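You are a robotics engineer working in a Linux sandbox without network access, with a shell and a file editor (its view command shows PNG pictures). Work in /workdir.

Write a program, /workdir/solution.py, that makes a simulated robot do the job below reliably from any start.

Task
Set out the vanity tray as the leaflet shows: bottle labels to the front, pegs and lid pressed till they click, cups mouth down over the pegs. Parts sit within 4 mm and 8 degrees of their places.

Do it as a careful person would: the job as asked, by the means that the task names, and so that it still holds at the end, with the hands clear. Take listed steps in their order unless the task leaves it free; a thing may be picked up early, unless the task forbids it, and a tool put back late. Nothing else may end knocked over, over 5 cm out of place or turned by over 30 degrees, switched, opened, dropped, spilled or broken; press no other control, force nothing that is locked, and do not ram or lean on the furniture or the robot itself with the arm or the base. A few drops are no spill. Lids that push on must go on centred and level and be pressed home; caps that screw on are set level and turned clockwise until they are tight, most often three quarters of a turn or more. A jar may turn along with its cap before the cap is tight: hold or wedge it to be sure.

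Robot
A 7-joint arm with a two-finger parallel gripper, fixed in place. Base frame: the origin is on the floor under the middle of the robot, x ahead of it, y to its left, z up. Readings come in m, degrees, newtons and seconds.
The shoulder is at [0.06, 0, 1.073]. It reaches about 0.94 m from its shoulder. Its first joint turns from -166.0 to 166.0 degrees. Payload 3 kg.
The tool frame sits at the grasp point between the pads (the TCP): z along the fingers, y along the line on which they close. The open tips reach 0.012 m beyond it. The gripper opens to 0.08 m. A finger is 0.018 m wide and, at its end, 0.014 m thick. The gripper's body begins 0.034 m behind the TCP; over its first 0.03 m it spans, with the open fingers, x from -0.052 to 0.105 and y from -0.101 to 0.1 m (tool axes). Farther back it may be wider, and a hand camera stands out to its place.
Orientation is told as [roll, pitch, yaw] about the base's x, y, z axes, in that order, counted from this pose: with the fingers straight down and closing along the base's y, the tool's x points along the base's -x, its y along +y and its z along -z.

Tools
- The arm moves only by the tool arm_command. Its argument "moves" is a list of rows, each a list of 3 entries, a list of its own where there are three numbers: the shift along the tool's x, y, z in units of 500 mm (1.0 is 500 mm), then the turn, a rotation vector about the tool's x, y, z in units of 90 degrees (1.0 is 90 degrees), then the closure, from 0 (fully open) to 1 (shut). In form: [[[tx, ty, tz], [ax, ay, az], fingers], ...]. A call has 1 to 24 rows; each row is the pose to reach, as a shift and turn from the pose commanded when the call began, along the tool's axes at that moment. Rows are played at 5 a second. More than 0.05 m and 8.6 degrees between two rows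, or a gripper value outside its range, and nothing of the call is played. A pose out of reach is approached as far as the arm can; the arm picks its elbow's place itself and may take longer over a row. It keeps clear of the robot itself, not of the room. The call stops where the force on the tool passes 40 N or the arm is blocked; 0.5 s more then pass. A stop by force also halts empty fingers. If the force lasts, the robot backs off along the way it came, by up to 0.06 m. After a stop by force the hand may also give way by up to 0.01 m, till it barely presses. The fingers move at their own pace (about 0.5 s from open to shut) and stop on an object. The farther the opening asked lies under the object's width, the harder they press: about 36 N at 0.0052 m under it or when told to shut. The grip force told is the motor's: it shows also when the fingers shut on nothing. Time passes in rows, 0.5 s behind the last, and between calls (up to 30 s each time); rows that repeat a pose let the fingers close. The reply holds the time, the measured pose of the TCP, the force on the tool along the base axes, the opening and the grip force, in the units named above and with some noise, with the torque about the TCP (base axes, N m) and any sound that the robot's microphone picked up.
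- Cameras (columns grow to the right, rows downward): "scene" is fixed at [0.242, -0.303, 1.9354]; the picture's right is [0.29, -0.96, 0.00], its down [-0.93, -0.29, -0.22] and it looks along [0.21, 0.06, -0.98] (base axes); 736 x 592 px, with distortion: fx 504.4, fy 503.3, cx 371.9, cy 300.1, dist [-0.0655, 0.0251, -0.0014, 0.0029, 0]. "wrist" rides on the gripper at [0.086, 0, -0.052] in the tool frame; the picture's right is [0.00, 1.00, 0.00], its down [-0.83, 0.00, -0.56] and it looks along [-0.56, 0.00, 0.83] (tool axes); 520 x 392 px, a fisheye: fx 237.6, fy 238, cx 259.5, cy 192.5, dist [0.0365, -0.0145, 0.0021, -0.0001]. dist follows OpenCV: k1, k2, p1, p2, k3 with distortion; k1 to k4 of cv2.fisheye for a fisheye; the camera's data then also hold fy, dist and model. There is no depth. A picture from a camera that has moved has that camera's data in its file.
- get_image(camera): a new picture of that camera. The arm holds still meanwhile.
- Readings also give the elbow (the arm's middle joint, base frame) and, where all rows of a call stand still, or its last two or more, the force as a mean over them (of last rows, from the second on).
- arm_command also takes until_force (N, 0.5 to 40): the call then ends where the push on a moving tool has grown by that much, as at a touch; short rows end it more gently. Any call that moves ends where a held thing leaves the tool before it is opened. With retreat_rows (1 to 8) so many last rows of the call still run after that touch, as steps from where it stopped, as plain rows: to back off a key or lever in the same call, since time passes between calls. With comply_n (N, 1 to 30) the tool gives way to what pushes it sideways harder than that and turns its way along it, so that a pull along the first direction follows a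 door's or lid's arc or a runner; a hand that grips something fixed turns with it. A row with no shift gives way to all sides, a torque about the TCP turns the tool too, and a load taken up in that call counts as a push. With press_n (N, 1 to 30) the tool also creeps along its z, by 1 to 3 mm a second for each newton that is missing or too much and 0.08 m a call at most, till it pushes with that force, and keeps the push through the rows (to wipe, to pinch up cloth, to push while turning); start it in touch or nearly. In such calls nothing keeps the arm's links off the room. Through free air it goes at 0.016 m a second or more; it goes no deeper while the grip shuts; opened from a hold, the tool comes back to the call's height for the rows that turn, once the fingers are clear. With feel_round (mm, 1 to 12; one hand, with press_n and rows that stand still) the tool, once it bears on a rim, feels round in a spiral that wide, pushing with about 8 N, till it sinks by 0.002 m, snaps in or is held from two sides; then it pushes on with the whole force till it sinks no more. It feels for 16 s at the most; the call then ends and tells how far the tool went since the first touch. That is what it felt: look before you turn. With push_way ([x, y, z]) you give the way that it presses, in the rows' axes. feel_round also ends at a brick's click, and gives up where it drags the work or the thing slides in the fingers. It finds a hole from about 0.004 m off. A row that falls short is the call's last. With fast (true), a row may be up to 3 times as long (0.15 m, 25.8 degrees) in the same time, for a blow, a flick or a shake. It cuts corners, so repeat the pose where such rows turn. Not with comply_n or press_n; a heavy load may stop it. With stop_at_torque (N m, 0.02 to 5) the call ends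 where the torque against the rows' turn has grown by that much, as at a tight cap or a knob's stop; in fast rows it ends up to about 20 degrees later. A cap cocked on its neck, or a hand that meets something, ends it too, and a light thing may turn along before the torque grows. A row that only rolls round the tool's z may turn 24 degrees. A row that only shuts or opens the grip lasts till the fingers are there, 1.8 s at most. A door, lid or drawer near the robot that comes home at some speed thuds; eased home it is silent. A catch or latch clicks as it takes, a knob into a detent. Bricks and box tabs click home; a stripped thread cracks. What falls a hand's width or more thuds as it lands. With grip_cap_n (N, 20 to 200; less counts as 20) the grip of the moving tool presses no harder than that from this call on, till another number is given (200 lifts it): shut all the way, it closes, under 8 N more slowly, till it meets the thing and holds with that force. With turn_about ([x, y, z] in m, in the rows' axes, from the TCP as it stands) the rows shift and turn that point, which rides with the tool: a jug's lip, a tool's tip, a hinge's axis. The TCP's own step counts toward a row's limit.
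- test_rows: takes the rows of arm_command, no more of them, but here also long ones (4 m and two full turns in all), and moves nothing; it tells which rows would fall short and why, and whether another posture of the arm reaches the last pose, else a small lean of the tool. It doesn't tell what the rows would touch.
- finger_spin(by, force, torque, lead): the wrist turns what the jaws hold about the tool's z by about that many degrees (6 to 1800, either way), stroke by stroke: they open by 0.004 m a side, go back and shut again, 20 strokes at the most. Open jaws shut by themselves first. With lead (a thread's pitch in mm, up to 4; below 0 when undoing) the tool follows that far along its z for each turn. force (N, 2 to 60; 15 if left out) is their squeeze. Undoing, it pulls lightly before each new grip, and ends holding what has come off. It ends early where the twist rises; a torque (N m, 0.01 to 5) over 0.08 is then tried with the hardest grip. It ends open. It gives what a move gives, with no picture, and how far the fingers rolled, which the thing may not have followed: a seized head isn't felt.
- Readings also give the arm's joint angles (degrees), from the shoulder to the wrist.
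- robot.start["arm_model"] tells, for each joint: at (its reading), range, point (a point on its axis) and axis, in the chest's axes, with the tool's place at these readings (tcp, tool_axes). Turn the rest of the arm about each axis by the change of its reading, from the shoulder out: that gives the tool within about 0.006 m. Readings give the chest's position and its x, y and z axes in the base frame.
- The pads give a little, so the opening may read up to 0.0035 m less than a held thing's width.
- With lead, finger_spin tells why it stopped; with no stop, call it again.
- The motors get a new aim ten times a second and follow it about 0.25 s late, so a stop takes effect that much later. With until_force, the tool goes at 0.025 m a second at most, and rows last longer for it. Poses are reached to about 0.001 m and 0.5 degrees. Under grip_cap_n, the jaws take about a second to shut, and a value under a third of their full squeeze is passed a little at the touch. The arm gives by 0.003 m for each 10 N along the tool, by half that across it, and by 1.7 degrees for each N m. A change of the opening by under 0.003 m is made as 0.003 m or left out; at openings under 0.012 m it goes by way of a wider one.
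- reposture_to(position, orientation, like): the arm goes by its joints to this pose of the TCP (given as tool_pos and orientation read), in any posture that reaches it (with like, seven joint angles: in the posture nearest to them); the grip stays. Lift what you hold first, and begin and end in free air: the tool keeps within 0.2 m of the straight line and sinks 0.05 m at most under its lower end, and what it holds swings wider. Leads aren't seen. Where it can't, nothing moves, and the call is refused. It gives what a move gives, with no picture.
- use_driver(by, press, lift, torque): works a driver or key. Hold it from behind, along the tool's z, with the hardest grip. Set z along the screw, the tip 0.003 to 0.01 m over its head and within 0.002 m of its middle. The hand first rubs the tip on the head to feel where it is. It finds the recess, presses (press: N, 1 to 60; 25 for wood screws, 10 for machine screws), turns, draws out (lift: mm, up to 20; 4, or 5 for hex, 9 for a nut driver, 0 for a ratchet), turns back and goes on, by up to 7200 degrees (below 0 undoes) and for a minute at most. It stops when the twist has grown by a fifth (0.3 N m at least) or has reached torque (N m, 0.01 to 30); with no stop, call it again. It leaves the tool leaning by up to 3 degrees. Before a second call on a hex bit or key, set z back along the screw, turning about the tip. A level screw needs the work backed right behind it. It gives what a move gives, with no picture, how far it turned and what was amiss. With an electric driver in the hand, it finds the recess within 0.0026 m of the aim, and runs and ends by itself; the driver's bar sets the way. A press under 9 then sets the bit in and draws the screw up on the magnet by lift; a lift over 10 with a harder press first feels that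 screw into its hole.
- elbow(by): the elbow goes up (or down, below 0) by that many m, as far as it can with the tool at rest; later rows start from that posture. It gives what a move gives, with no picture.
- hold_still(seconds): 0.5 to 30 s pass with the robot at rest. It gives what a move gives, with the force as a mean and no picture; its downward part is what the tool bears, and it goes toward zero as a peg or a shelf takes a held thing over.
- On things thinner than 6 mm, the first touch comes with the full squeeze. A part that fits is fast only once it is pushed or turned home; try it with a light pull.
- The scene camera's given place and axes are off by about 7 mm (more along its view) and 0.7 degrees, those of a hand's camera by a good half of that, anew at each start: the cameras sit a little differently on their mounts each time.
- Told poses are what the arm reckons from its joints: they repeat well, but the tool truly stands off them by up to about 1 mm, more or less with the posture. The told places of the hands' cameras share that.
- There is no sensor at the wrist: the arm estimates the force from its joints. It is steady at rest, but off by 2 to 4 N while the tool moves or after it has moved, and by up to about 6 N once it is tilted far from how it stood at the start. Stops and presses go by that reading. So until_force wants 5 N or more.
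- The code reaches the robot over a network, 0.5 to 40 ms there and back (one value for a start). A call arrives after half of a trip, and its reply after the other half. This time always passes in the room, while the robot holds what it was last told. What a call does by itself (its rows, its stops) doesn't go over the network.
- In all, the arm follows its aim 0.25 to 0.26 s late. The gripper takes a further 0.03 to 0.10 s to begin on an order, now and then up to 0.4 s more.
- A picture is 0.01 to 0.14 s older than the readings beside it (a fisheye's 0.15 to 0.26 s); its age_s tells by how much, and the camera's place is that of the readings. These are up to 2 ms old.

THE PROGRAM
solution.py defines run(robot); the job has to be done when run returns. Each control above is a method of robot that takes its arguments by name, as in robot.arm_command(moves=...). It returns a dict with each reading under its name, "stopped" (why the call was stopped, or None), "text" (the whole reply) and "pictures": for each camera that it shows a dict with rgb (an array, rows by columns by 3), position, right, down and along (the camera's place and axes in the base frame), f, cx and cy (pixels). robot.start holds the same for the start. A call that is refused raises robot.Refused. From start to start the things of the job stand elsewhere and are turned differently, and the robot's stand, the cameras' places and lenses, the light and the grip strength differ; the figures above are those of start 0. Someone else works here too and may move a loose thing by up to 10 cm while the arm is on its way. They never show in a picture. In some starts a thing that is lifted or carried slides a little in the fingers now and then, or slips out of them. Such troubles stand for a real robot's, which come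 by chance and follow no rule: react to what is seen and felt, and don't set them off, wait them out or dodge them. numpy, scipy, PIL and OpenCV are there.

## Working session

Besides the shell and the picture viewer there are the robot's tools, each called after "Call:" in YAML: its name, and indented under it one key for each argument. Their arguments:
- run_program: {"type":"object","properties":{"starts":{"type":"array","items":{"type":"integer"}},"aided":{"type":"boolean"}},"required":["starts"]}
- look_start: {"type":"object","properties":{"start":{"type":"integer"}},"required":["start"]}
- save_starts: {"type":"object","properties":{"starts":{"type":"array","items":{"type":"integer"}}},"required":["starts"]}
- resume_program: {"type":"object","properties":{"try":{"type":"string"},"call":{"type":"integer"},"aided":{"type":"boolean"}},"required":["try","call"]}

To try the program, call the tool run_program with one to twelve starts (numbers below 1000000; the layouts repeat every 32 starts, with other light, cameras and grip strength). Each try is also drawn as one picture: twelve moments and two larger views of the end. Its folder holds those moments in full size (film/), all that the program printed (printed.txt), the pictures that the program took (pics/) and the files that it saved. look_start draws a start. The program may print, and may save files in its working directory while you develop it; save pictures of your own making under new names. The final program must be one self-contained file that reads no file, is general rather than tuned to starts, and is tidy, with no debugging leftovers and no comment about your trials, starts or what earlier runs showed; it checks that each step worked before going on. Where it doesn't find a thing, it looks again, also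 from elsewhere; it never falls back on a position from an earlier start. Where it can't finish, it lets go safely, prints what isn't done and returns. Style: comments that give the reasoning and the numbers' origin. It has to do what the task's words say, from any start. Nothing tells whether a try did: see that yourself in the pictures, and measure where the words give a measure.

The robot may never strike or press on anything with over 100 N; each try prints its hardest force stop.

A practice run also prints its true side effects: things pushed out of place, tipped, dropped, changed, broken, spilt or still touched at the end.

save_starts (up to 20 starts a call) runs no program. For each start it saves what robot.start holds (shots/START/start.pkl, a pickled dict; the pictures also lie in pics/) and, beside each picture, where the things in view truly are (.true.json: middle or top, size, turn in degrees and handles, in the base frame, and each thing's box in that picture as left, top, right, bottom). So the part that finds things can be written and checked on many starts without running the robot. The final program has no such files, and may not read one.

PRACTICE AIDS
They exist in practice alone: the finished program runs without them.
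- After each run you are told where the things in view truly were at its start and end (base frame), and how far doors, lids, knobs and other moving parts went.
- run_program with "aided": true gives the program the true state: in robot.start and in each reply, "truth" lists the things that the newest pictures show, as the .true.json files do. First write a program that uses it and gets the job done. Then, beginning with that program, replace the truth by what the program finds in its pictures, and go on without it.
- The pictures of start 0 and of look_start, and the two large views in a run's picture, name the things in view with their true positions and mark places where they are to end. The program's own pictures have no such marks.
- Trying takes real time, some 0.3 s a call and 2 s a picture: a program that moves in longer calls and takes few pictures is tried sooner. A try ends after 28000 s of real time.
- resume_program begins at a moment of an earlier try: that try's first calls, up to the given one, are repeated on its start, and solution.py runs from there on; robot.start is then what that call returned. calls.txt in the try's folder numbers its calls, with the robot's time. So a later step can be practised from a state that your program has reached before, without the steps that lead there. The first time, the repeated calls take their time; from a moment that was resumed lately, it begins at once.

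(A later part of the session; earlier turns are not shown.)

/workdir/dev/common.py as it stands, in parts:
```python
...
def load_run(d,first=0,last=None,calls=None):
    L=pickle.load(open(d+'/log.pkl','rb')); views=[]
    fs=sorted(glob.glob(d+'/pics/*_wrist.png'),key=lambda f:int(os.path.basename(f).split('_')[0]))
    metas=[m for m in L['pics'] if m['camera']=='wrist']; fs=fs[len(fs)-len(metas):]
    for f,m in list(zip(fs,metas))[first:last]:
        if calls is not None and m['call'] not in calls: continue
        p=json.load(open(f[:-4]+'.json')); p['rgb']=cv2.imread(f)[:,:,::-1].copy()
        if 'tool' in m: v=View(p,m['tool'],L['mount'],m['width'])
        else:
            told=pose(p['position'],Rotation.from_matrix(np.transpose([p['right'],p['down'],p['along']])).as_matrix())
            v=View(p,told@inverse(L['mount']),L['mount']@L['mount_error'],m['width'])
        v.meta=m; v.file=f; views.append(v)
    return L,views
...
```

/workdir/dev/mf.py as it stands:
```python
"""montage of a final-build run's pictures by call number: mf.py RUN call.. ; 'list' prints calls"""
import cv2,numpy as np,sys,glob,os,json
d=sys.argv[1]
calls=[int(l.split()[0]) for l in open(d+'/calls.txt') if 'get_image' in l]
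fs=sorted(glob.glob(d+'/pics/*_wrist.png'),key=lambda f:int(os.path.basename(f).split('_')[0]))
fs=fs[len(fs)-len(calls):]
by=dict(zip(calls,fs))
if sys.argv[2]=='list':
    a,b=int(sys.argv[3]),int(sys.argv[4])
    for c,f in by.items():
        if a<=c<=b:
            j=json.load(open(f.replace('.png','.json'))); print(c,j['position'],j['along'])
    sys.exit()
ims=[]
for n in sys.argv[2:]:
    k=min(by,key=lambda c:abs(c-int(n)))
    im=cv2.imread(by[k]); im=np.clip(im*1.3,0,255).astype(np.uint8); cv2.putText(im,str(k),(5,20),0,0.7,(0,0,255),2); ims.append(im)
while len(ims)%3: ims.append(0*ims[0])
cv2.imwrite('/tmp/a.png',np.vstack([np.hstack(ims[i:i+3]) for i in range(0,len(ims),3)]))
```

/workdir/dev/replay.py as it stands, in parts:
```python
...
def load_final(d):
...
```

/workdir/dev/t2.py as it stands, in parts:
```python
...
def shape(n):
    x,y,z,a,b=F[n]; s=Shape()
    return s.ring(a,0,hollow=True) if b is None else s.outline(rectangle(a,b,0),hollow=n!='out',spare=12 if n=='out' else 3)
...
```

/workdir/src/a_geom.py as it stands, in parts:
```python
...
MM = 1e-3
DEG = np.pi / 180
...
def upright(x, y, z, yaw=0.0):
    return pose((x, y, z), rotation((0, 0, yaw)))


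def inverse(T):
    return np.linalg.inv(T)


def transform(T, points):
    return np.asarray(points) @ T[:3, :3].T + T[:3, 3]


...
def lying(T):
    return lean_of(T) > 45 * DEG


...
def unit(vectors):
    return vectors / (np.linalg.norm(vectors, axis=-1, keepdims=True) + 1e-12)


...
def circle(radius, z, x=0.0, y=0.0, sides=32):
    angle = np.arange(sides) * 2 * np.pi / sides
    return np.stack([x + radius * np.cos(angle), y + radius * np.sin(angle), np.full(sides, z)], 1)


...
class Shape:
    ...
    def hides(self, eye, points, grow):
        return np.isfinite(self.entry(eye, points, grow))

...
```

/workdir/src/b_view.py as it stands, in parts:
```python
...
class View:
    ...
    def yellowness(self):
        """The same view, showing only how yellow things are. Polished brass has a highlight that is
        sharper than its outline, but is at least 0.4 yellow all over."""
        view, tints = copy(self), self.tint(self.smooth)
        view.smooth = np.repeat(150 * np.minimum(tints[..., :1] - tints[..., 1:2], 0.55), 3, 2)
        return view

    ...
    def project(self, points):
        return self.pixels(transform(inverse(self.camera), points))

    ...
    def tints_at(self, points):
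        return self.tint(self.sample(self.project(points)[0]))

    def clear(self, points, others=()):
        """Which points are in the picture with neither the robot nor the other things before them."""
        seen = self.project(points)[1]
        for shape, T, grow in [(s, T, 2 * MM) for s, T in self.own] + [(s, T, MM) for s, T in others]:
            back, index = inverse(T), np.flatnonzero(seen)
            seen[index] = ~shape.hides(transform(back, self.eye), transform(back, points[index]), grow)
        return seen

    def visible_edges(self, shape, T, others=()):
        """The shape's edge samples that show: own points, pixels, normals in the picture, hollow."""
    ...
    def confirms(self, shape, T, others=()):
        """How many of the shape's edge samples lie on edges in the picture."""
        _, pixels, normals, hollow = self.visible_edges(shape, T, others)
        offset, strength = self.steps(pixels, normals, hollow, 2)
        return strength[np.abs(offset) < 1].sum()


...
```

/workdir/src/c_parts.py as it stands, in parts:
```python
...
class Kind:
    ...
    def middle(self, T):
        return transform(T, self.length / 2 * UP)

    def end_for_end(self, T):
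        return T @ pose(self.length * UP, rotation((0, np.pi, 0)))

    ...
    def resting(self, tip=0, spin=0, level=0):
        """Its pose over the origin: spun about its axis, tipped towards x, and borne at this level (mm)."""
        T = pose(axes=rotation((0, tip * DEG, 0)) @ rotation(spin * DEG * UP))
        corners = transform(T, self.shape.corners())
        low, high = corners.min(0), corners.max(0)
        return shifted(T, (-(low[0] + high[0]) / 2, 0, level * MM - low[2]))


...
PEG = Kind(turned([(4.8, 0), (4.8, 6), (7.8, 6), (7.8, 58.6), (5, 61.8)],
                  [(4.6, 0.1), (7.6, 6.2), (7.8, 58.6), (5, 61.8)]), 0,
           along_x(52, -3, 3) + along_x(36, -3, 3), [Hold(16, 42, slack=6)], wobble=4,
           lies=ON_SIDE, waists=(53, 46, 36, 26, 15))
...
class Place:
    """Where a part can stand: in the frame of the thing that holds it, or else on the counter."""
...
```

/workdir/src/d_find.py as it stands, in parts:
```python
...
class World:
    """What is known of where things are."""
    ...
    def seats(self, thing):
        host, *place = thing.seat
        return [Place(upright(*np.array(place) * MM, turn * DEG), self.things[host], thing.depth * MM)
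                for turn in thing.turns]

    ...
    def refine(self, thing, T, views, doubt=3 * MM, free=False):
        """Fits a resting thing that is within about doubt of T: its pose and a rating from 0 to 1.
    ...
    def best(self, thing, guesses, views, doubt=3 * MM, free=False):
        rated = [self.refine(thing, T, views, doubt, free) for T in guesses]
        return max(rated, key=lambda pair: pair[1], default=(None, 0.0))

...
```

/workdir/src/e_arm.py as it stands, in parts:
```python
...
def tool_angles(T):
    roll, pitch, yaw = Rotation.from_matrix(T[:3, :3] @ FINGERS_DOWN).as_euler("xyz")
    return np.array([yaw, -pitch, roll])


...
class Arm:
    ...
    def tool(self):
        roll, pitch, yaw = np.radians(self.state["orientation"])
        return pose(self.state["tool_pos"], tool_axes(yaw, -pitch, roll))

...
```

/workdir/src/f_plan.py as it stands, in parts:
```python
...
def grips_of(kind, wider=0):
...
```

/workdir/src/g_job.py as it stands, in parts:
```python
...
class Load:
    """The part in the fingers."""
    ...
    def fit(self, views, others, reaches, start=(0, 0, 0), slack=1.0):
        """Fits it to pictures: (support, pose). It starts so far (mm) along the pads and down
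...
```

```bash
cd /workdir; python3 dev/mf.py runs/047_start306 list 38 330 | cut -c1-110; awk '{if(p!="" && $2-p>12) print $1,$2,$4,$2-p; p=$2}' runs/047_start306/calls.txt | head -40
```

```text
39 [0.7851, -0.1207, 0.8988] [0.1501, 0.5262, -0.837]
43 [0.7847, -0.1203, 0.8602] [0.1366, 0.5326, -0.8353]
47 [0.5776, 0.2703, 0.8941] [0.5526, -0.1509, -0.8197]
49 [0.5784, 0.2705, 0.8737] [0.5521, -0.1507, -0.82]
56 [0.5776, 0.2709, 0.8878] [0.533, -0.1397, -0.8345]
58 [0.7808, -0.0633, 1.0298] [0.4018, 0.4014, -0.8231]
60 [0.7801, -0.0639, 0.8968] [0.4037, 0.397, -0.8242]
64 [0.7818, -0.063, 0.8586] [0.4052, 0.3881, -0.8278]
69 [0.6722, 0.0945, 1.1091] [0.2087, 0.0329, -0.9775]
73 [0.8422, 0.1212, 1.1094] [-0.21, -0.0379, -0.977]
76 [0.7895, 0.0513, 1.1102] [-0.0287, 0.2052, -0.9783]
80 [0.7715, 0.1712, 1.1096] [0.0346, -0.2099, -0.9771]
84 [0.8396, -0.0678, 1.1298] [-0.141, 0.1526, -0.9781]
86 [0.7888, 0.1125, 1.13] [-0.1779, 0.112, -0.9776]
89 [0.5565, 0.5005, 1.1299] [-0.2113, -0.0146, -0.9773]
91 [0.3829, 0.6617, 1.1296] [-0.1962, -0.08, -0.9773]
94 [0.1155, 0.4676, 1.1223] [0.2652, 0.2012, -0.943]
96 [0.2305, 0.3101, 1.1218] [0.3229, 0.083, -0.9428]
98 [0.5398, 0.0718, 1.1215] [0.2592, -0.1991, -0.945]
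101 [0.7358, -0.0716, 1.1219] [0.2118, -0.2517, -0.9443]
103 [0.6952, 0.0829, 1.0305] [0.4007, -0.3965, -0.826]
105 [0.6954, 0.0821, 0.906] [0.4003, -0.4025, -0.8233]
112 [0.6957, 0.0824, 0.8555] [0.3981, -0.3953, -0.8278]
118 [0.1447, 0.7227, 0.8947] [0.4852, -0.2829, -0.8275]
120 [0.1446, 0.7227, 0.8742] [0.485, -0.2828, -0.8276]
125 [0.1444, 0.7216, 0.9071] [0.4846, -0.2722, -0.8313]
129 [0.8397, -0.0642, 0.991] [-0.2429, 0.815, -0.5261]
131 [0.8398, -0.0646, 0.7993] [-0.2489, 0.8134, -0.5259]
135 [0.7844, 0.1196, 1.0374] [0.1431, -0.4824, -0.8642]
137 [0.7847, 0.1198, 0.8408] [0.1533, -0.4838, -0.8616]
141 [0.7853, 0.1174, 0.8114] [0.1473, -0.4783, -0.8658]
146 [0.7356, 0.0261, 0.8525] [0.2502, 0.4306, -0.8672]
148 [0.7359, 0.0254, 0.8324] [0.2504, 0.4335, -0.8657]
155 [0.7349, 0.0258, 0.8402] [0.2638, 0.4502, -0.8531]
158 [0.774, 0.0999, 1.0769] [0.0904, 0.1444, -0.9853]
160 [0.7738, 0.0988, 0.8852] [0.0907, 0.1464, -0.985]
164 [0.7741, 0.0997, 0.8526] [0.0827, 0.1432, -0.9862]
170 [0.7728, 0.099, 0.8156] [-0.4934, 0.8534, -0.168]
172 [0.7729, 0.0997, 0.7956] [-0.4928, 0.8538, -0.1679]
179 [0.7723, 0.1001, 0.8157] [-0.4955, 0.8539, -0.1591]
181 [0.7734, 0.1001, 0.7972] [-0.5019, 0.8483, -0.1688]
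191 [0.7739, 0.1, 0.8917] [0.0796, 0.1396, -0.987]
193 [0.7736, 0.1002, 0.871] [0.0795, 0.1402, -0.987]
199 [0.7748, 0.0992, 0.8865] [0.0791, 0.1391, -0.9871]
203 [0.7966, 0.0637, 1.0809] [-0.0321, 0.2053, -0.9782]
209 [0.7723, 0.0895, 1.078] [0.1201, 0.2073, -0.9709]
211 [0.7728, 0.0891, 0.8889] [0.1208, 0.2087, -0.9705]
215 [0.772, 0.0883, 0.8577] [0.128, 0.2095, -0.9694]
221 [0.7756, 0.0963, 0.8218] [-0.4944, 0.8399, -0.224]
223 [0.775, 0.0958, 0.8023] [-0.4944, 0.8398, -0.2241]
230 [0.7758, 0.096, 0.823] [-0.4919, 0.8412, -0.2246]
232 [0.7748, 0.0962, 0.802] [-0.4917, 0.8414, -0.2243]
242 [0.7716, 0.0887, 0.8981] [0.1329, 0.2081, -0.9691]
244 [0.7719, 0.0886, 0.8777] [0.1239, 0.2106, -0.9696]
251 [0.7708, 0.0876, 0.8861] [0.1324, 0.2289, -0.9644]
255 [0.7744, 0.0925, 1.0766] [0.09, 0.148, -0.9849]
257 [0.7739, 0.0923, 0.885] [0.0876, 0.1493, -0.9849]
259 [0.7715, 0.0905, 1.0763] [0.0879, 0.1381, -0.9865]
261 [0.7705, 0.0888, 0.885] [0.0777, 0.1454, -0.9863]
265 [0.7708, 0.0882, 0.854] [0.0862, 0.1478, -0.9853]
271 [0.7758, 0.0973, 0.8173] [-0.5012, 0.8497, -0.1637]
273 [0.7747, 0.0967, 0.7969] [-0.4948, 0.8535, -0.1632]
280 [0.775, 0.0976, 0.8167] [-0.5004, 0.8502, -0.1635]
282 [0.7741, 0.0962, 0.7965] [-0.4928, 0.8548, -0.163]
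287 [0.771, 0.0893, 0.8987] [0.0893, 0.1394, -0.9862]
289 [0.7703, 0.089, 0.8791] [0.0892, 0.1395, -0.9862]
296 [0.6552, 0.0685, 1.1097] [0.212, 0.0195, -0.9771]
300 [0.825, 0.0857, 1.109] [-0.2111, -0.0203, -0.9773]
303 [0.7722, 0.0202, 1.1099] [-0.024, 0.2015, -0.9792]
307 [0.7582, 0.1397, 1.1094] [0.0217, -0.2126, -0.9769]
311 [0.8394, -0.0661, 1.1303] [-0.1404, 0.1533, -0.9781]
313 [0.788, 0.1122, 1.1308] [-0.1753, 0.1161, -0.9776]
316 [0.555, 0.5017, 1.1295] [-0.2132, -0.0206, -0.9768]
318 [0.3809, 0.662, 1.1307] [-0.1907, -0.0847, -0.978]
321 [0.1156, 0.4682, 1.1231] [0.2597, 0.1997, -0.9448]
323 [0.2312, 0.3104, 1.1215] [0.3168, 0.0821, -0.9449]
325 [0.5414, 0.0738, 1.124] [0.2623, -0.1973, -0.9446]
328 [0.7354, -0.0686, 1.1224] [0.2169, -0.259, -0.9412]
35 91.8 arm_command 33.4
81 182.6 arm_command 14.6
102 247.7 arm_command 31.9
132 303.9 arm_command 13.1
227 490.7 arm_command 17.1
236 519.5 arm_command 17.1
277 601.2 arm_command 17.1
308 672.1 arm_command 13.5
329 735.5 arm_command 30.1
429 922.0 arm_command 16.9
449 982.8 arm_command 29.9
847 1609.0 arm_command 15.9
868 1659.9 arm_command 18.4
881 1706.5 arm_command 17
```

```bash
cd /workdir; python3 dev/mf.py runs/047_start306 164 170 172 179 181 215 223 232 244 265 273 282; cat > /tmp/s17.py <<'EOF'
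exec(open('/workdir/dev/replay.py').read())
from types import SimpleNamespace as NS
np.set_printoptions(precision=1,suppress=True,linewidth=200)
W,view,calls=load_final('runs/047_start305'); th=W.things['right peg']
up=upright(0.6,0.5,0.74)
for name,g,pairs in (('left',46,[(50,52)]),('right',69,[(73,75),(83,85)])):
    v=view(g,0.014); tilt=tool_angles(v.tool)[1]; print(name,'tilt',tilt/DEG)
    grip=min(grips_of(PEG),key=lambda gr:abs(tool_angles(gr.tool)[1]-tilt)+gr.cost*1e-3)
    load=Load(th,grip,inverse(grip.tool),0.014,Place(up),None); h0=load.pose
    s,h=load.fit([v],[],(4,3,2,2)); print(' take',round(s,2),(h-h0)[:3,3]*1000); load.pose=h
    for cs in pairs:
        V=[view(c,0.014) for c in cs]
        tray,r=W.refine(W.tray,W.tray.pose,V,1.5*MM); seat=tray@inverse(W.tray.pose)@W.seats(W.things[name+' peg'])[0].pose
        out=[]
        s,T=load.fit(V,[],(3,2,2)); print(cs,'still %.2f'%s,(T-h0)[:3,3]*1000,'tip-seat',(V[1].tool@T-seat)[:3,3]*1000, 'tray',(tray-W.tray.pose)[:3,3]*1000)
        for turn in (0,-3,3,-7,7,-12,12,-18,18):
            s,T=load.fit(V,[],(4,3,2,2),(0,0,turn),2)
            ang=np.degrees(Rotation.from_matrix(T[:3,:3]@h0[:3,:3].T).as_rotvec()[1])
            print('    %+5.1f:%.2f'%(ang,s),(T-h0)[:3,3]*1000,'tip-seat',(V[1].tool@T-seat)[:3,3]*1000)
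EOF
python3 /tmp/s17.py
```

```text
left tilt 7.5118628171834
 take 0.61 [-0.6  0.2 -0.6]
(50, 52) still 0.78 [-1.5  0.5 -0.4] tip-seat [ 0.   1.1 25.7] tray [ 0.2 -0.2  0.4]
     -0.6:0.78 [-1.8  0.5 -0.3] tip-seat [ 0.1  1.3 25.7]
     -1.2:0.75 [-1.6  0.4 -0.6] tip-seat [ 0.1  1.1 25.9]
     +0.4:0.74 [-0.7  0.5 -0.4] tip-seat [-0.5  0.4 25.6]
     -5.9:0.47 [-6.3  0.4 -0.5] tip-seat [ 2.4  5.1 26.5]
     +5.9:0.45 [ 4.8  0.6 -0.8] tip-seat [-3.3 -4.3 25.2]
    -11.5:0.49 [-10.6   0.3  -0.3] tip-seat [ 4.6  8.7 26.9]
    +12.0:0.40 [ 9.1  0.5 -3.6] tip-seat [-5.6 -8.4 27.4]
    -16.9:0.41 [-15.1   0.2  -1.1] tip-seat [ 6.9 12.4 28.3]
    +17.0:0.34 [14.  -0.1 -6. ] tip-seat [ -7.7 -13.2  29.1]
right tilt 7.44151272967318
 take 0.69 [-0.6 -0.1 -1. ]
(73, 75) still 0.77 [-1.6 -0.1 -0.9] tip-seat [ 1.5 -0.4 26.2] tray [ 0.2 -0.5  0.4]
     -0.7:0.74 [-1.9 -0.1 -0.8] tip-seat [ 1.7 -0.5 26.2]
     -1.6:0.72 [-1.7 -0.1 -1.3] tip-seat [ 1.6 -0.4 26.6]
     +1.7:0.67 [ 1.  -0.1 -1.2] tip-seat [-0.3  1.5 26.1]
     -4.2:0.58 [-3.6 -0.1 -1.7] tip-seat [ 2.8 -1.7 27.3]
     +6.1:0.44 [ 4.9 -0.1 -1.3] tip-seat [-3.   4.3 25.7]
    -10.7:0.43 [-9.2 -0.2 -1. ] tip-seat [ 6.8 -5.7 27.4]
    +10.5:0.44 [ 8.5 -0.  -1.8] tip-seat [-5.5  6.9 25.7]
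    -16.2:0.38 [-13.9  -0.2  -1.7] tip-seat [10.  -8.9 28.7]
    +17.8:0.38 [13.5  0.1 -6.5] tip-seat [-9.4 10.9 29.6]
(83, 85) still 0.34 [ 0.2 -0.4 -0.8] tip-seat [-1.   0.6 26.4] tray [-0.  -0.3  0.6]
     -0.4:0.40 [ 0.5 -0.4 -0.9] tip-seat [-1.2  0.8 26.5]
     -2.1:0.37 [-1.1 -0.4 -0.8] tip-seat [-0.  -0.3 26.6]
     +4.1:0.52 [ 4.3 -0.5 -2. ] tip-seat [-4.1  3.5 27.1]
     -4.9:0.38 [-3.6 -0.3 -1.1] tip-seat [ 1.7 -1.9 27.2]
     +8.5:0.68 [ 8.6 -0.5 -3.3] tip-seat [-7.2  6.7 27.8]
    -11.5:0.30 [-10.6   0.4  -0.2] tip-seat [ 7.1 -6.5 27.2]
    +12.6:0.66 [10.4 -0.5 -4.6] tip-seat [-8.6  8.1 28.9]
    -17.4:0.29 [-15.9   0.5  -0.8] tip-seat [ 10.9 -10.   28.5]
    +17.5:0.67 [14.5 -0.4 -6. ] tip-seat [-11.5  11.2  29.7]
```

View /tmp/a.png

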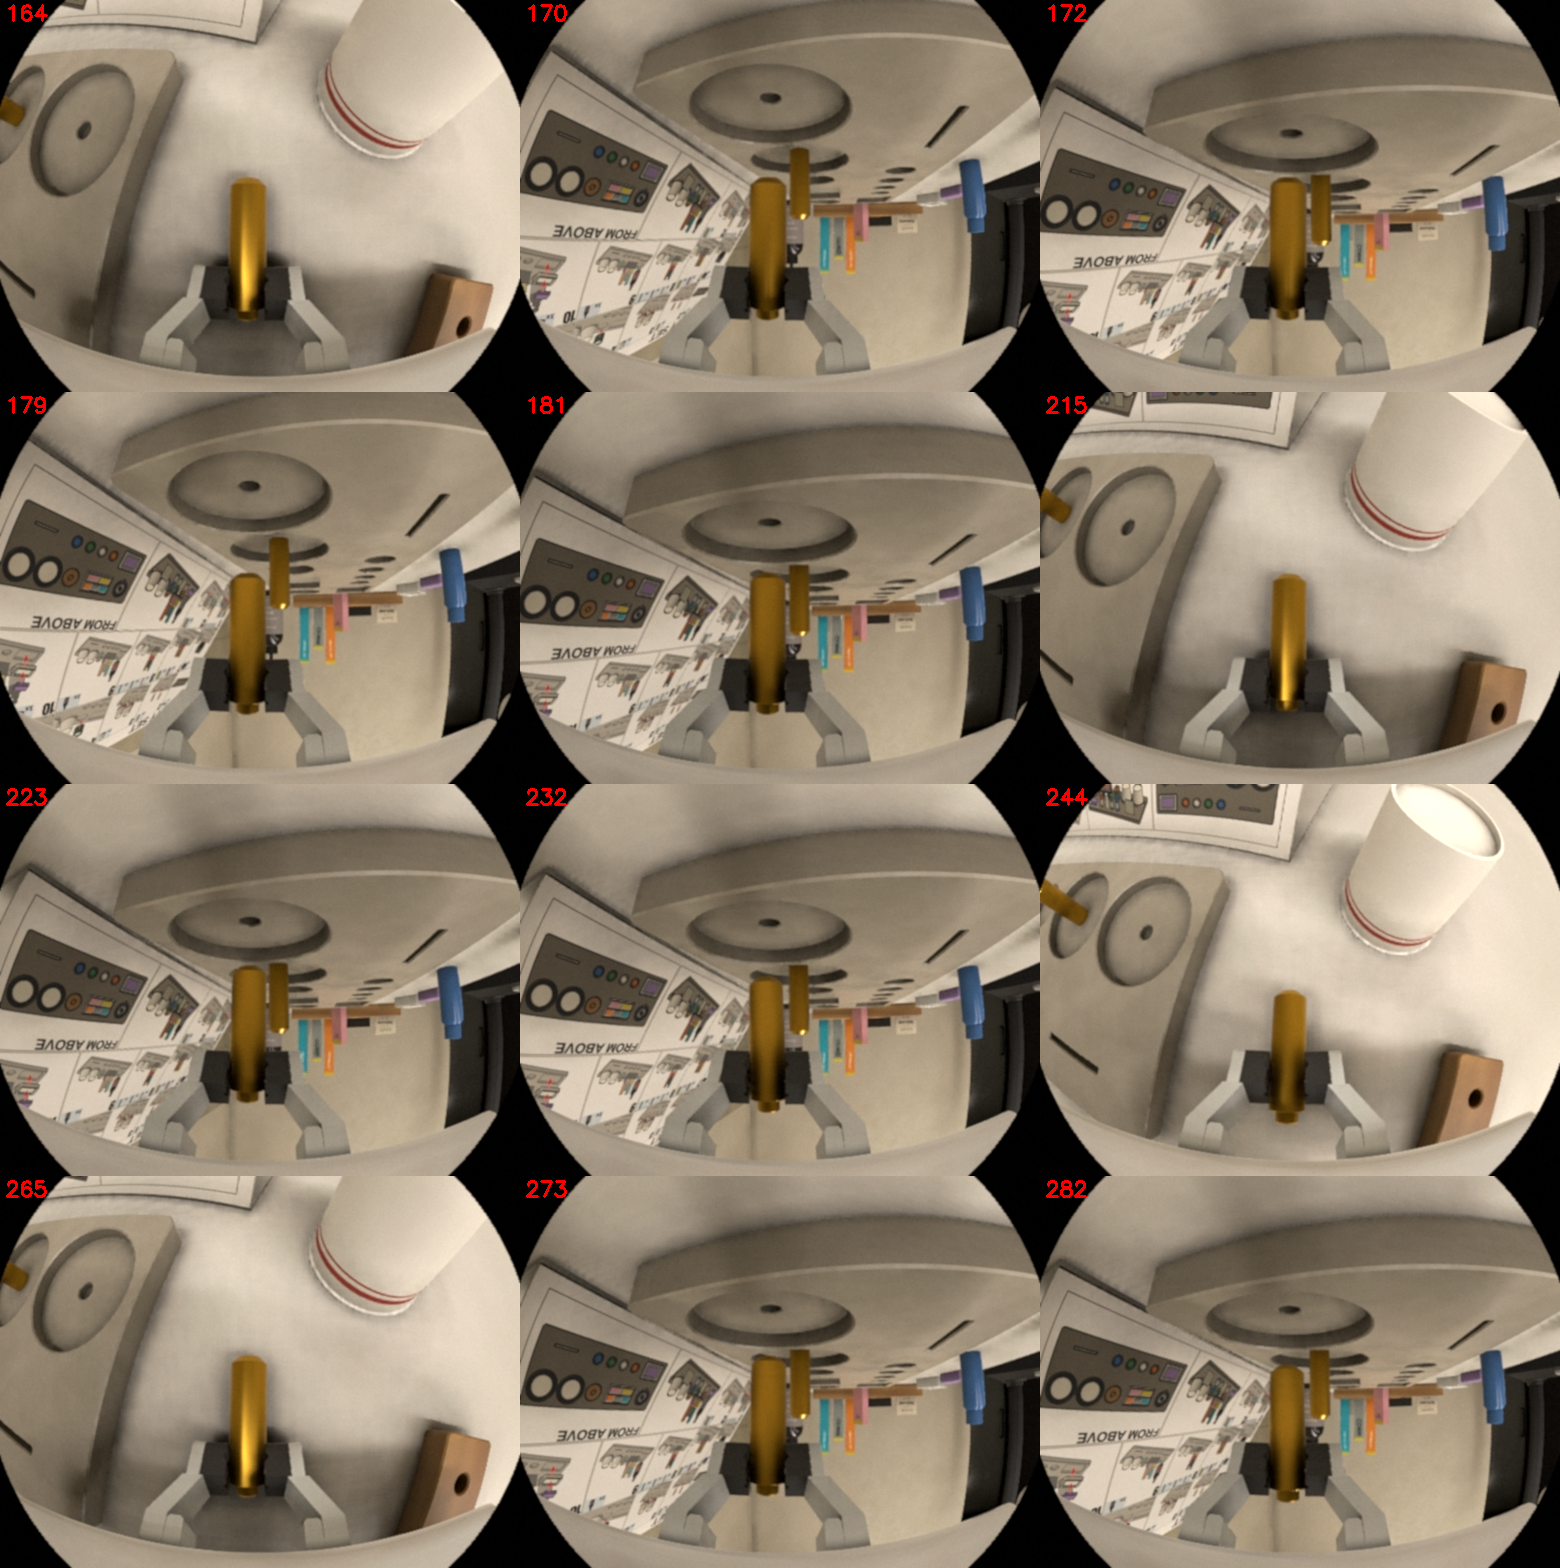

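```bash
cd /workdir; grep -n "def top_first" -A32 src/d_find.py; grep -n "def doubles" -A14 src/c_parts.py; grep -n "def confirms" -A10 src/b_view.py; grep -n "def yellowness" -B1 -A10 src/b_view.py; python3 dev/mf.py runs/047_start306 69 73 76 80 129 131 137 141 155 158 160 211; sed -n 270,283p src/g_job.py
```

```text
163:def top_first(kind, T, views, others):
164-    """A lying part's pose, turned end for end if need be. The long boxes have yellow tops, and
165-    the others have their names printed near their tops."""
166-    width, thickness, length = np.ptp(kind.shape.corners(), axis=0)
167-    turned = kind.end_for_end(T)
168-    if kind.shape.cones:
169-        note("   ends", [sum(view.confirms(kind.shape, each, others) for view in views) for each in (T, turned)])
170-        # An edge that should show and does not counts against a pose.
171-        return max(T, turned, key=lambda each: sum(
172-            view.confirms(kind.shape, each, others) - 0.25 * len(view.visible_edges(kind.shape, each, others)[0])
173-            for view in views))
174-    if kind in (KIT, COMB):
175-        top = [(length - 2 * MM) * UP]
176-        return max(T, turned, key=lambda each: colour_match(YELLOW, transform(each, top), views, others))
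177-    marks = np.zeros(2)
178-    for view, side in product(views, (-1, 1)):
179-        across, along = np.meshgrid(np.linspace(-0.35, 0.35, 15) * width, np.linspace(0.76, 0.85, 9) * length)
180-        ends = transform(T, [np.stack([across, 0 * across + side * thickness / 2, z], -1)
181-                             for z in (along, length - along)])
182-        sight = view.eye - ends.mean((0, 1, 2))
183-        if view.clear(ends[:, ::4, ::7].reshape(-1, 3), others).all():
184-            weight = max(side * T[:3, 1] @ unit(sight) - 0.2, 0) / (sight @ sight)
185-            marks += weight * view.tints_at(ends)[..., 2].std(2).mean(1)
186-    note("   marks", marks)
187-    return T if marks[0] >= marks[1] else turned
188-
189-
190-ROUND_ABOUT = np.arange(0, 360, 2) * DEG       # a bottle's wall, counted from its -y ...
191-LABEL_LEVELS = np.arange(21.0, 57.0, 0.5)       # ... and the heights (mm) of its label
192-
193-
194-def label_band(half_width):
195-    """For each turn of the label: where round the wall a centred mark of this half width is."""
133:    def doubles(self, T):
134-        """T, and the poses that look nearly the same from afar."""
135-        spun = [T @ upright(0, 0, 0, turn * DEG) for turn in self.alike]
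136-        return spun + [self.end_for_end(T)] * bool(lying(T) and self.shape.cones)
137-
138-    def colour_points(self, T):
139-        """Where its colour shows when it is at T."""
140-        points = np.outer(self.flanks or self.waists, UP) if lying(T) and self.waists else self.core
141-        return transform(T, np.reshape(points, (-1, 3)) * MM)
142-
143-    def resting(self, tip=0, spin=0, level=0):
144-        """Its pose over the origin: spun about its axis, tipped towards x, and borne at this level (mm)."""
145-        T = pose(axes=rotation((0, tip * DEG, 0)) @ rotation(spin * DEG * UP))
146-        corners = transform(T, self.shape.corners())
147-        low, high = corners.min(0), corners.max(0)
109:    def confirms(self, shape, T, others=()):
110-        """How many of the shape's edge samples lie on edges in the picture."""
111-        _, pixels, normals, hollow = self.visible_edges(shape, T, others)
112-        offset, strength = self.steps(pixels, normals, hollow, 2)
113-        return strength[np.abs(offset) < 1].sum()
114-
115-
116-@dataclass
117-class Fit:
118-    step: np.ndarray      # the numbers that were sought
119-    support: float        # the share of the visible edges that the pictures confirm
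26-    @cached_property
27:    def yellowness(self):
28-        """The same view, showing only how yellow things are. Polished brass has a highlight that is
29-        sharper than its outline, but is at least 0.4 yellow all over."""
30-        view, tints = copy(self), self.tint(self.smooth)
31-        view.smooth = np.repeat(150 * np.minimum(tints[..., :1] - tints[..., 1:2], 0.55), 3, 2)
32-        return view
33-
34-    def pixels(self, local):
35-        """Pixels of points given in the camera's frame, and whether they are in the picture."""
36-        x, y, z = local[..., 0], local[..., 1], local[..., 2]
37-        off_axis = np.sqrt(x * x + y * y) + 1e-9
            self.travel(high)
            views.append(arm.look())
            loose = [other for other in world.standing(*self.cleared) if not other.host]
            self.astray += world.missing(loose, views[0])
            if self.astray:
                return False
            if len(world.standing()) < len(world.things):   # what has not been found may be in the way
                self.descend(hover)
            else:
                self.move([hover], stride=0.02)
        else:
            self.travel(hover)
        views.append(arm.look())
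        # It may have been moved since the first picture.
```

View /tmp/a.png

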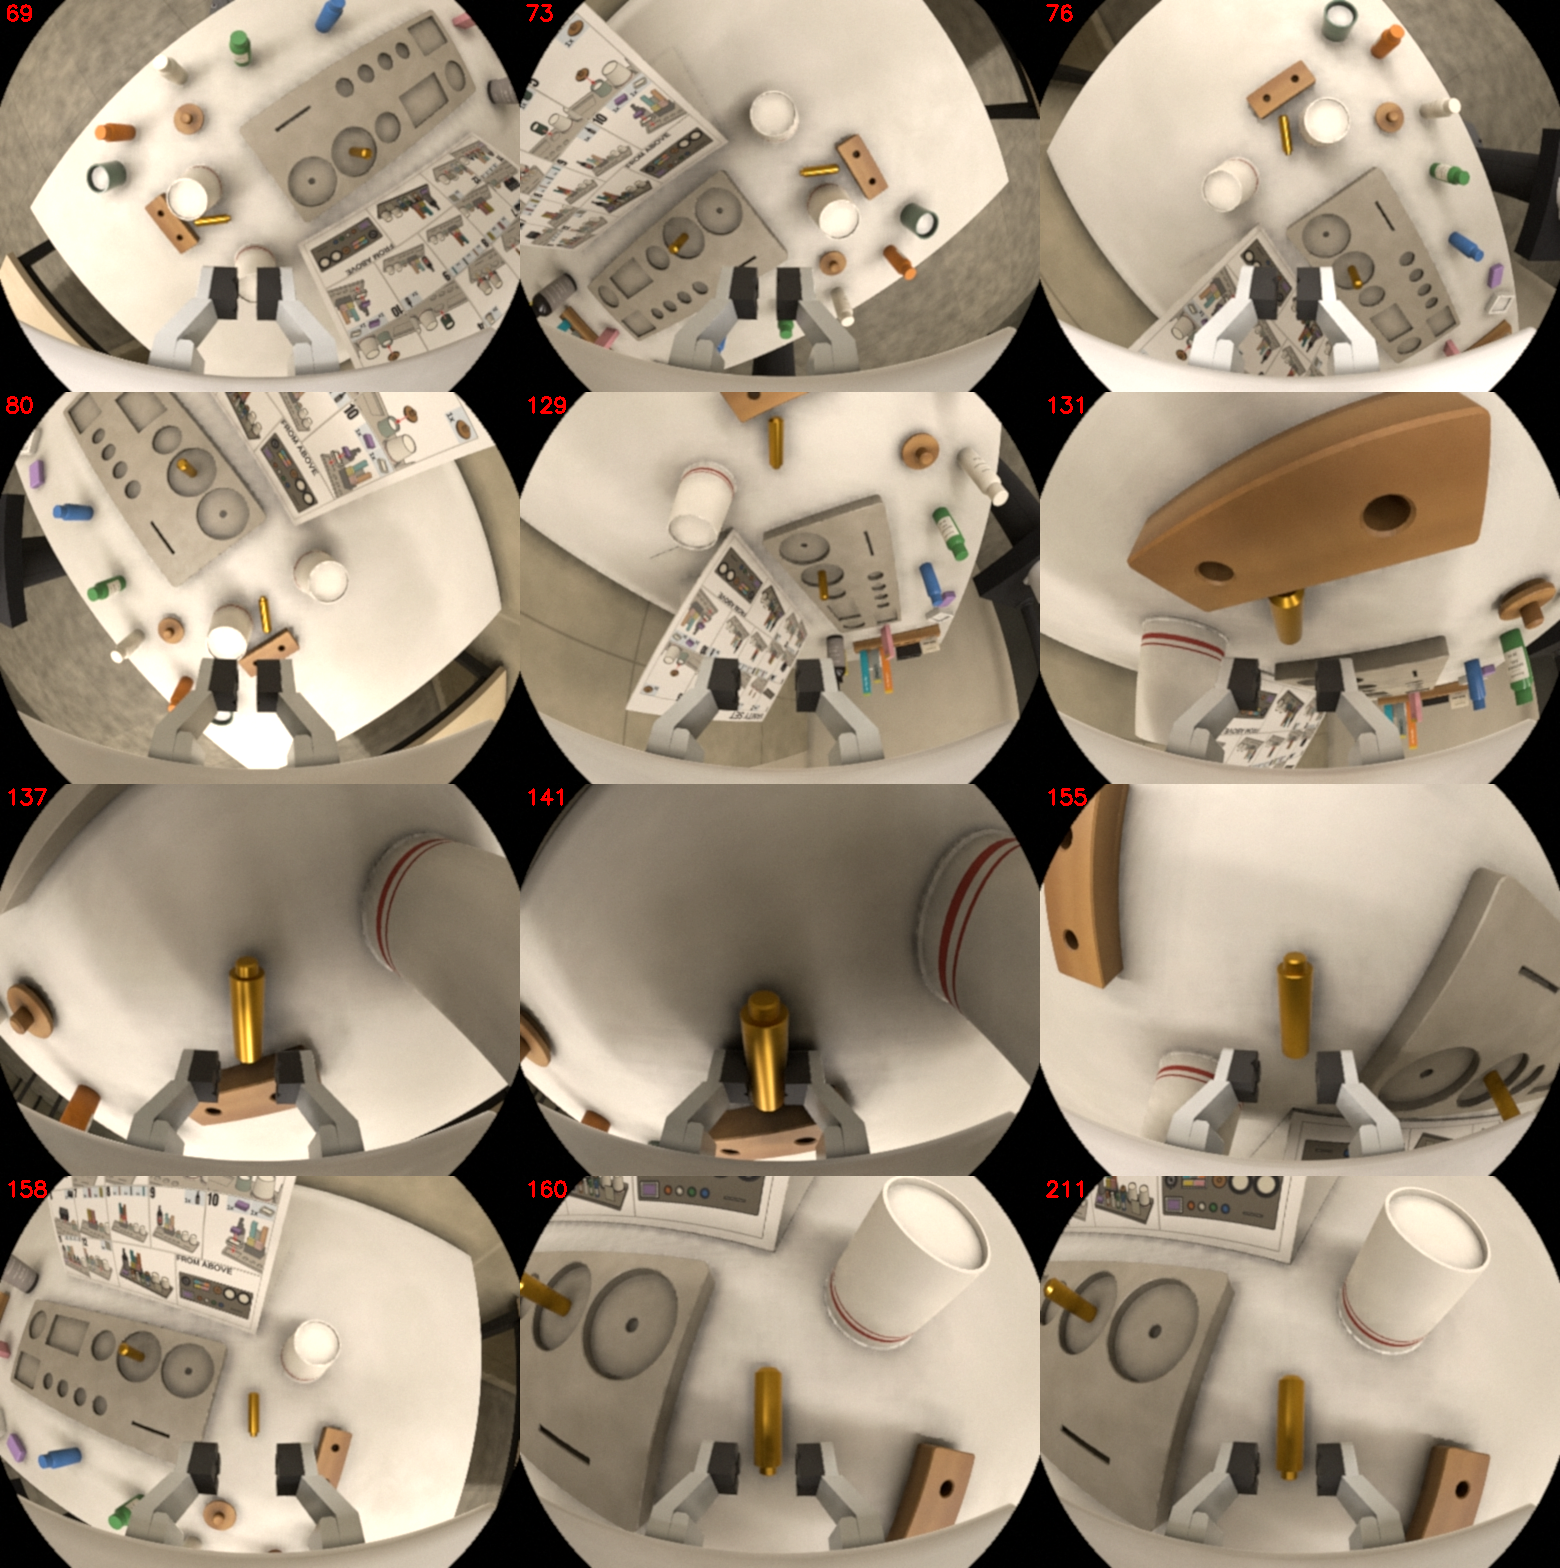

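```bash
cd /workdir; grep -n "def end_for_end" -A5 src/c_parts.py; grep -n "def hides" -A16 src/a_geom.py; grep -n "def entry" -A6 src/a_geom.py; cat > /tmp/s18.py <<'EOF'
exec(open('/workdir/dev/replay.py').read())
np.set_printoptions(precision=2,suppress=True,linewidth=200)
import pickle
cases=[]
def find(W,th,V):
    v=V[-1]; tip=v.tool[:3,3]; best=(None,0)
    way=unit(v.tool[:3,0]*[1,1,0]); yaw=np.arctan2(way[1],way[0])
    for s in np.arange(-40,41,6):
        T=upright(*(tip+s*MM*way)[:2],W.counter,yaw)@PEG.resting(90,0)
        r=W.refine(th,T,V,3*MM)
        if r[1]>best[1]: best=r
    return best
for run,pairs in (('047_start306',[(129,131),(135,137),(158,160),(209,211),(255,257),(259,261)]),('047_start305',[(167,169),(172,174),(215,217)]),('044_start25',[])):
    W,view,calls=load_final('runs/'+run); th=W.things['right peg']; th.home=None
    for cs in pairs:
        V=[view(c,0.025) for c in cs]
        T,r=find(W,th,V)
        if T is None: print(run,cs,'none'); continue
        cases.append((run,cs,V,T))
for d in sorted(glob.glob('runs/043_start*')):
    L=pickle.load(open(d+'/log.pkl','rb')); ms=[m for m in L['pics'] if m['camera']=='wrist']
    for a,b,c in zip(ms,ms[1:],ms[2:]):
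        if c['holding'] and 'peg' in c['holding'] and not b['holding'] and lying(b['poses'][c['holding']]):
            _,V=load_run(d,calls=(a['call'],b['call'])); cases.append((d[5:],(a['call'],b['call']),V,c['poses'][c['holding']]))
W=World(); th=W.things['right peg']; th.home=None
def mismatch(T,v,region):
    return None
ims=[]
for run,cs,V,T in cases:
    fits=[W.refine(th,e,V,2*MM) for e in (T,PEG.end_for_end(T))]
    out=[]
    # silhouettes
    sil=[]
    for v in V:
        px,ok=v.project(transform(T,np.array([[0,0,-0.006],[0,0,0.068]])))
        # sample points on the plane through the axis, facing the camera
        axis=T[:3,2]; mid=PEG.middle(T); side=unit(np.cross(axis,v.eye-mid))
        up=unit(np.cross(side,v.eye-mid))
        a,b=np.meshgrid(np.arange(-42,42,0.7)*MM,np.arange(-11,11,0.7)*MM)
        pts=(mid+a[...,None]*up+b[...,None]*side).reshape(-1,3)
        far=pts+0.05*unit(pts-v.eye)
        seen=v.clear(pts)
        t=v.tints_at(pts); yel=np.clip((t[:,0]-t[:,1])/0.4,0,1)>0.6
        errs=[]
        for F,_ in fits:
            hit=PEG.shape.hides(transform(inverse(F),v.eye),transform(inverse(F),far),0)
            errs.append(((hit!=yel)&seen).sum()*0.49)
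        sil.append(errs)
    cnt=[sum(v.confirms(PEG.shape,F,[]) for v in V) for F,_ in fits]
    cy=[sum(v.yellowness.confirms(PEG.shape,F,[])-0.5*len(v.visible_edges(PEG.shape,F,[])[0]) for v in V) for F,_ in fits]
    c0=[sum(v.confirms(PEG.shape,F,[]) for v in V) for F in (fits[0][0],PEG.end_for_end(fits[0][0]))]
    print(len(ims),run,cs,'rating',np.array([f[1] for f in fits]),'rgb',np.round(cnt),'norefit',np.round(c0),'yel',np.round(cy),'sil',np.round(sil).tolist())
    v=V[-1]; c=v.project(PEG.middle(T)[None])[0][0]; im=np.clip(v.rgb*1.2,0,255).astype(np.uint8)[:,:,::-1].copy()
    q=v.project(fits[0][0][:3,3][None])[0][0]; cv2.circle(im,(int(q[0])+25,int(q[1])),3,(0,0,255),-1)
    x0,y0=int(np.clip(c[0]-45,0,430)),int(np.clip(c[1]-75,0,242)); im=cv2.resize(im[y0:y0+150,x0:x0+90],None,fx=2,fy=2); cv2.putText(im,str(len(ims)),(3,20),0,0.7,(255,0,0),2); ims.append(im)
while len(ims)%8: ims.append(0*ims[0])
cv2.imwrite('/tmp/a.png',np.vstack([np.hstack(ims[i:i+8]) for i in range(0,len(ims),8)]))
EOF
timeout 550 python3 /tmp/s18.py
```

```text
130:    def end_for_end(self, T):
131-        return T @ pose(self.length * UP, rotation((0, np.pi, 0)))
132-
133-    def doubles(self, T):
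134-        """T, and the poses that look nearly the same from afar."""
135-        spun = [T @ upright(0, 0, 0, turn * DEG) for turn in self.alike]
244:    def hides(self, eye, points, grow):
245-        return np.isfinite(self.entry(eye, points, grow))
246-
247-    def corners(self):
248-        return np.vstack([corners for corners, _ in self.solids])
249-
250-    @cache
251-    def skin(self, spacing):
252-        """Points all over the surface, about so far apart."""
253-        points = []
254-        for corners, _ in self.solids:
255-            for a, b, c in corners[ConvexHull(corners).simplices]:
256-                n = int(max(np.linalg.norm([a - b, b - c, c - a], axis=1)) / spacing) + 1
257-                i, j = np.array([(i, j) for i in range(n + 1) for j in range(n + 1 - i)]).T / n
258-                points.append(a + np.outer(i, b - a) + np.outer(j, c - a))
259-        points = np.vstack([self.corners()] + points)
260-        return points[np.unique(np.round(points / spacing), axis=0, return_index=True)[1]]
216:    def entry(self, starts, ends, grow):
217-        """The share of each segment at which it enters the shape, grown by so much (else inf)."""
218-        starts = np.broadcast_to(starts, ends.shape)
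219-        span = ends - starts
220-        way = unit(span)
221-
222-        def crossings(pieces, grow):
0 047_start306 (129, 131) rating [0.49 0.52] rgb [95. 92.] norefit [95. 92.] yel [22. 22.] sil [[113.0, 99.0], [536.0, 517.0]]
1 047_start306 (135, 137) rating [0.43 0.45] rgb [111. 134.] norefit [111. 125.] yel [27. 41.] sil [[113.0, 102.0], [474.0, 458.0]]
2 047_start306 (158, 160) rating [0.62 0.54] rgb [127. 102.] norefit [127.  93.] yel [41. 22.] sil [[72.0, 111.0], [53.0, 89.0]]
3 047_start306 (209, 211) rating [0.62 0.46] rgb [114.  95.] norefit [114.  92.] yel [40. 21.] sil [[60.0, 84.0], [72.0, 85.0]]
4 047_start306 (255, 257) rating [0.63 0.56] rgb [118. 100.] norefit [118. 101.] yel [32. 20.] sil [[78.0, 118.0], [59.0, 111.0]]
5 047_start306 (259, 261) rating [0.67 0.53] rgb [114.  95.] norefit [114.  94.] yel [37. 20.] sil [[64.0, 87.0], [66.0, 88.0]]
6 047_start305 (167, 169) rating [0.35 0.34] rgb [123. 122.] norefit [123. 109.] yel [29. 35.] sil [[71.0, 60.0], [46.0, 42.0]]
7 047_start305 (172, 174) rating [0.36 0.33] rgb [114. 110.] norefit [114. 113.] yel [31. 31.] sil [[66.0, 65.0], [34.0, 37.0]]
8 047_start305 (215, 217) rating [0.41 0.39] rgb [101.  91.] norefit [101.  95.] yel [8. 8.] sil [[96.0, 119.0], [232.0, 238.0]]
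9 043_start224 (64, 66) rating [0.62 0.52] rgb [117. 101.] norefit [117. 100.] yel [41. 21.] sil [[141.0, 165.0], [106.0, 114.0]]
10 043_start224 (86, 88) rating [0.66 0.58] rgb [125. 101.] norefit [125. 101.] yel [43. 23.] sil [[87.0, 102.0], [83.0, 130.0]]
11 043_start224 (158, 160) rating [0.41 0.3 ] rgb [99. 64.] norefit [99. 66.] yel [  5. -15.] sil [[284.0, 289.0], [77.0, 120.0]]
12 043_start224 (180, 182) rating [0.68 0.54] rgb [127.  96.] norefit [127.  94.] yel [42. 18.] sil [[91.0, 119.0], [83.0, 122.0]]
13 043_start226 (84, 86) rating [0.59 0.47] rgb [131. 105.] norefit [131.  97.] yel [46. 23.] sil [[146.0, 166.0], [59.0, 78.0]]
14 043_start226 (107, 109) rating [0.6  0.58] rgb [128. 115.] norefit [128. 111.] yel [35. 34.] sil [[58.0, 68.0], [24.0, 39.0]]
15 043_start226 (161, 163) rating [0.59 0.48] rgb [121. 108.] norefit [121. 106.] yel [37. 18.] sil [[140.0, 136.0], [191.0, 237.0]]
16 043_start226 (189, 191) rating [0.55 0.54] rgb [132. 121.] norefit [132. 105.] yel [28. 28.] sil [[105.0, 114.0], [35.0, 43.0]]
17 043_start226 (249, 251) rating [0.58 0.59] rgb [119. 114.] norefit [119. 110.] yel [28. 27.] sil [[82.0, 95.0], [30.0, 41.0]]
18 043_start229 (65, 67) rating [0.65 0.56] rgb [132. 118.] norefit [132. 113.] yel [40. 33.] sil [[127.0, 118.0], [114.0, 111.0]]
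19 043_start229 (93, 95) rating [0.36 0.37] rgb [113. 108.] norefit [113. 120.] yel [13. 12.] sil [[132.0, 105.0], [35.0, 46.0]]
20 043_start229 (303, 305) rating [0.49 0.43] rgb [98. 84.] norefit [98. 79.] yel [11.  4.] sil [[197.0, 193.0], [43.0, 66.0]]
21 043_start229 (327, 329) rating [0.43 0.4 ] rgb [92. 97.] norefit [92. 87.] yel [11.  4.] sil [[120.0, 117.0], [30.0, 38.0]]
22 043_start229 (379, 381) rating [0.51 0.32] rgb [103. 118.] norefit [103.  92.] yel [29.  8.] sil [[254.0, 259.0], [136.0, 150.0]]
23 043_start229 (407, 409) rating [0.53 0.53] rgb [102. 104.] norefit [102.  94.] yel [22. 24.] sil [[88.0, 83.0], [39.0, 46.0]]
24 043_start235 (59, 61) rating [0.37 0.22] rgb [136. 101.] norefit [136. 108.] yel [41. 26.] sil [[93.0, 98.0], [86.0, 100.0]]
25 043_start235 (84, 86) rating [0.67 0.54] rgb [133.  97.] norefit [133. 101.] yel [55. 24.] sil [[125.0, 149.0], [80.0, 131.0]]
26 043_start235 (152, 154) rating [0.62 0.56] rgb [112.  85.] norefit [112.  92.] yel [34. 21.] sil [[96.0, 122.0], [75.0, 119.0]]
27 043_start235 (174, 176) rating [0.52 0.5 ] rgb [128. 116.] norefit [128. 104.] yel [29. 28.] sil [[76.0, 80.0], [340.0, 344.0]]
28 043_start235 (229, 231) rating [0.68 0.52] rgb [127. 101.] norefit [127. 101.] yel [41. 17.] sil [[118.0, 152.0], [133.0, 164.0]]
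29 043_start235 (251, 253) rating [0.62 0.56] rgb [126. 102.] norefit [126. 103.] yel [41. 22.] sil [[35.0, 62.0], [79.0, 129.0]]
30 043_start235 (278, 280) rating [0.62 0.61] rgb [131. 123.] norefit [131. 108.] yel [34. 34.] sil [[61.0, 60.0], [27.0, 31.0]]
31 043_start235 (306, 308) rating [0.62 0.62] rgb [134. 120.] norefit [134. 114.] yel [43. 34.] sil [[63.0, 75.0], [51.0, 66.0]]
32 043_start235 (328, 330) rating [0.61 0.53] rgb [129.  95.] norefit [129. 103.] yel [42. 15.] sil [[79.0, 113.0], [80.0, 147.0]]
```

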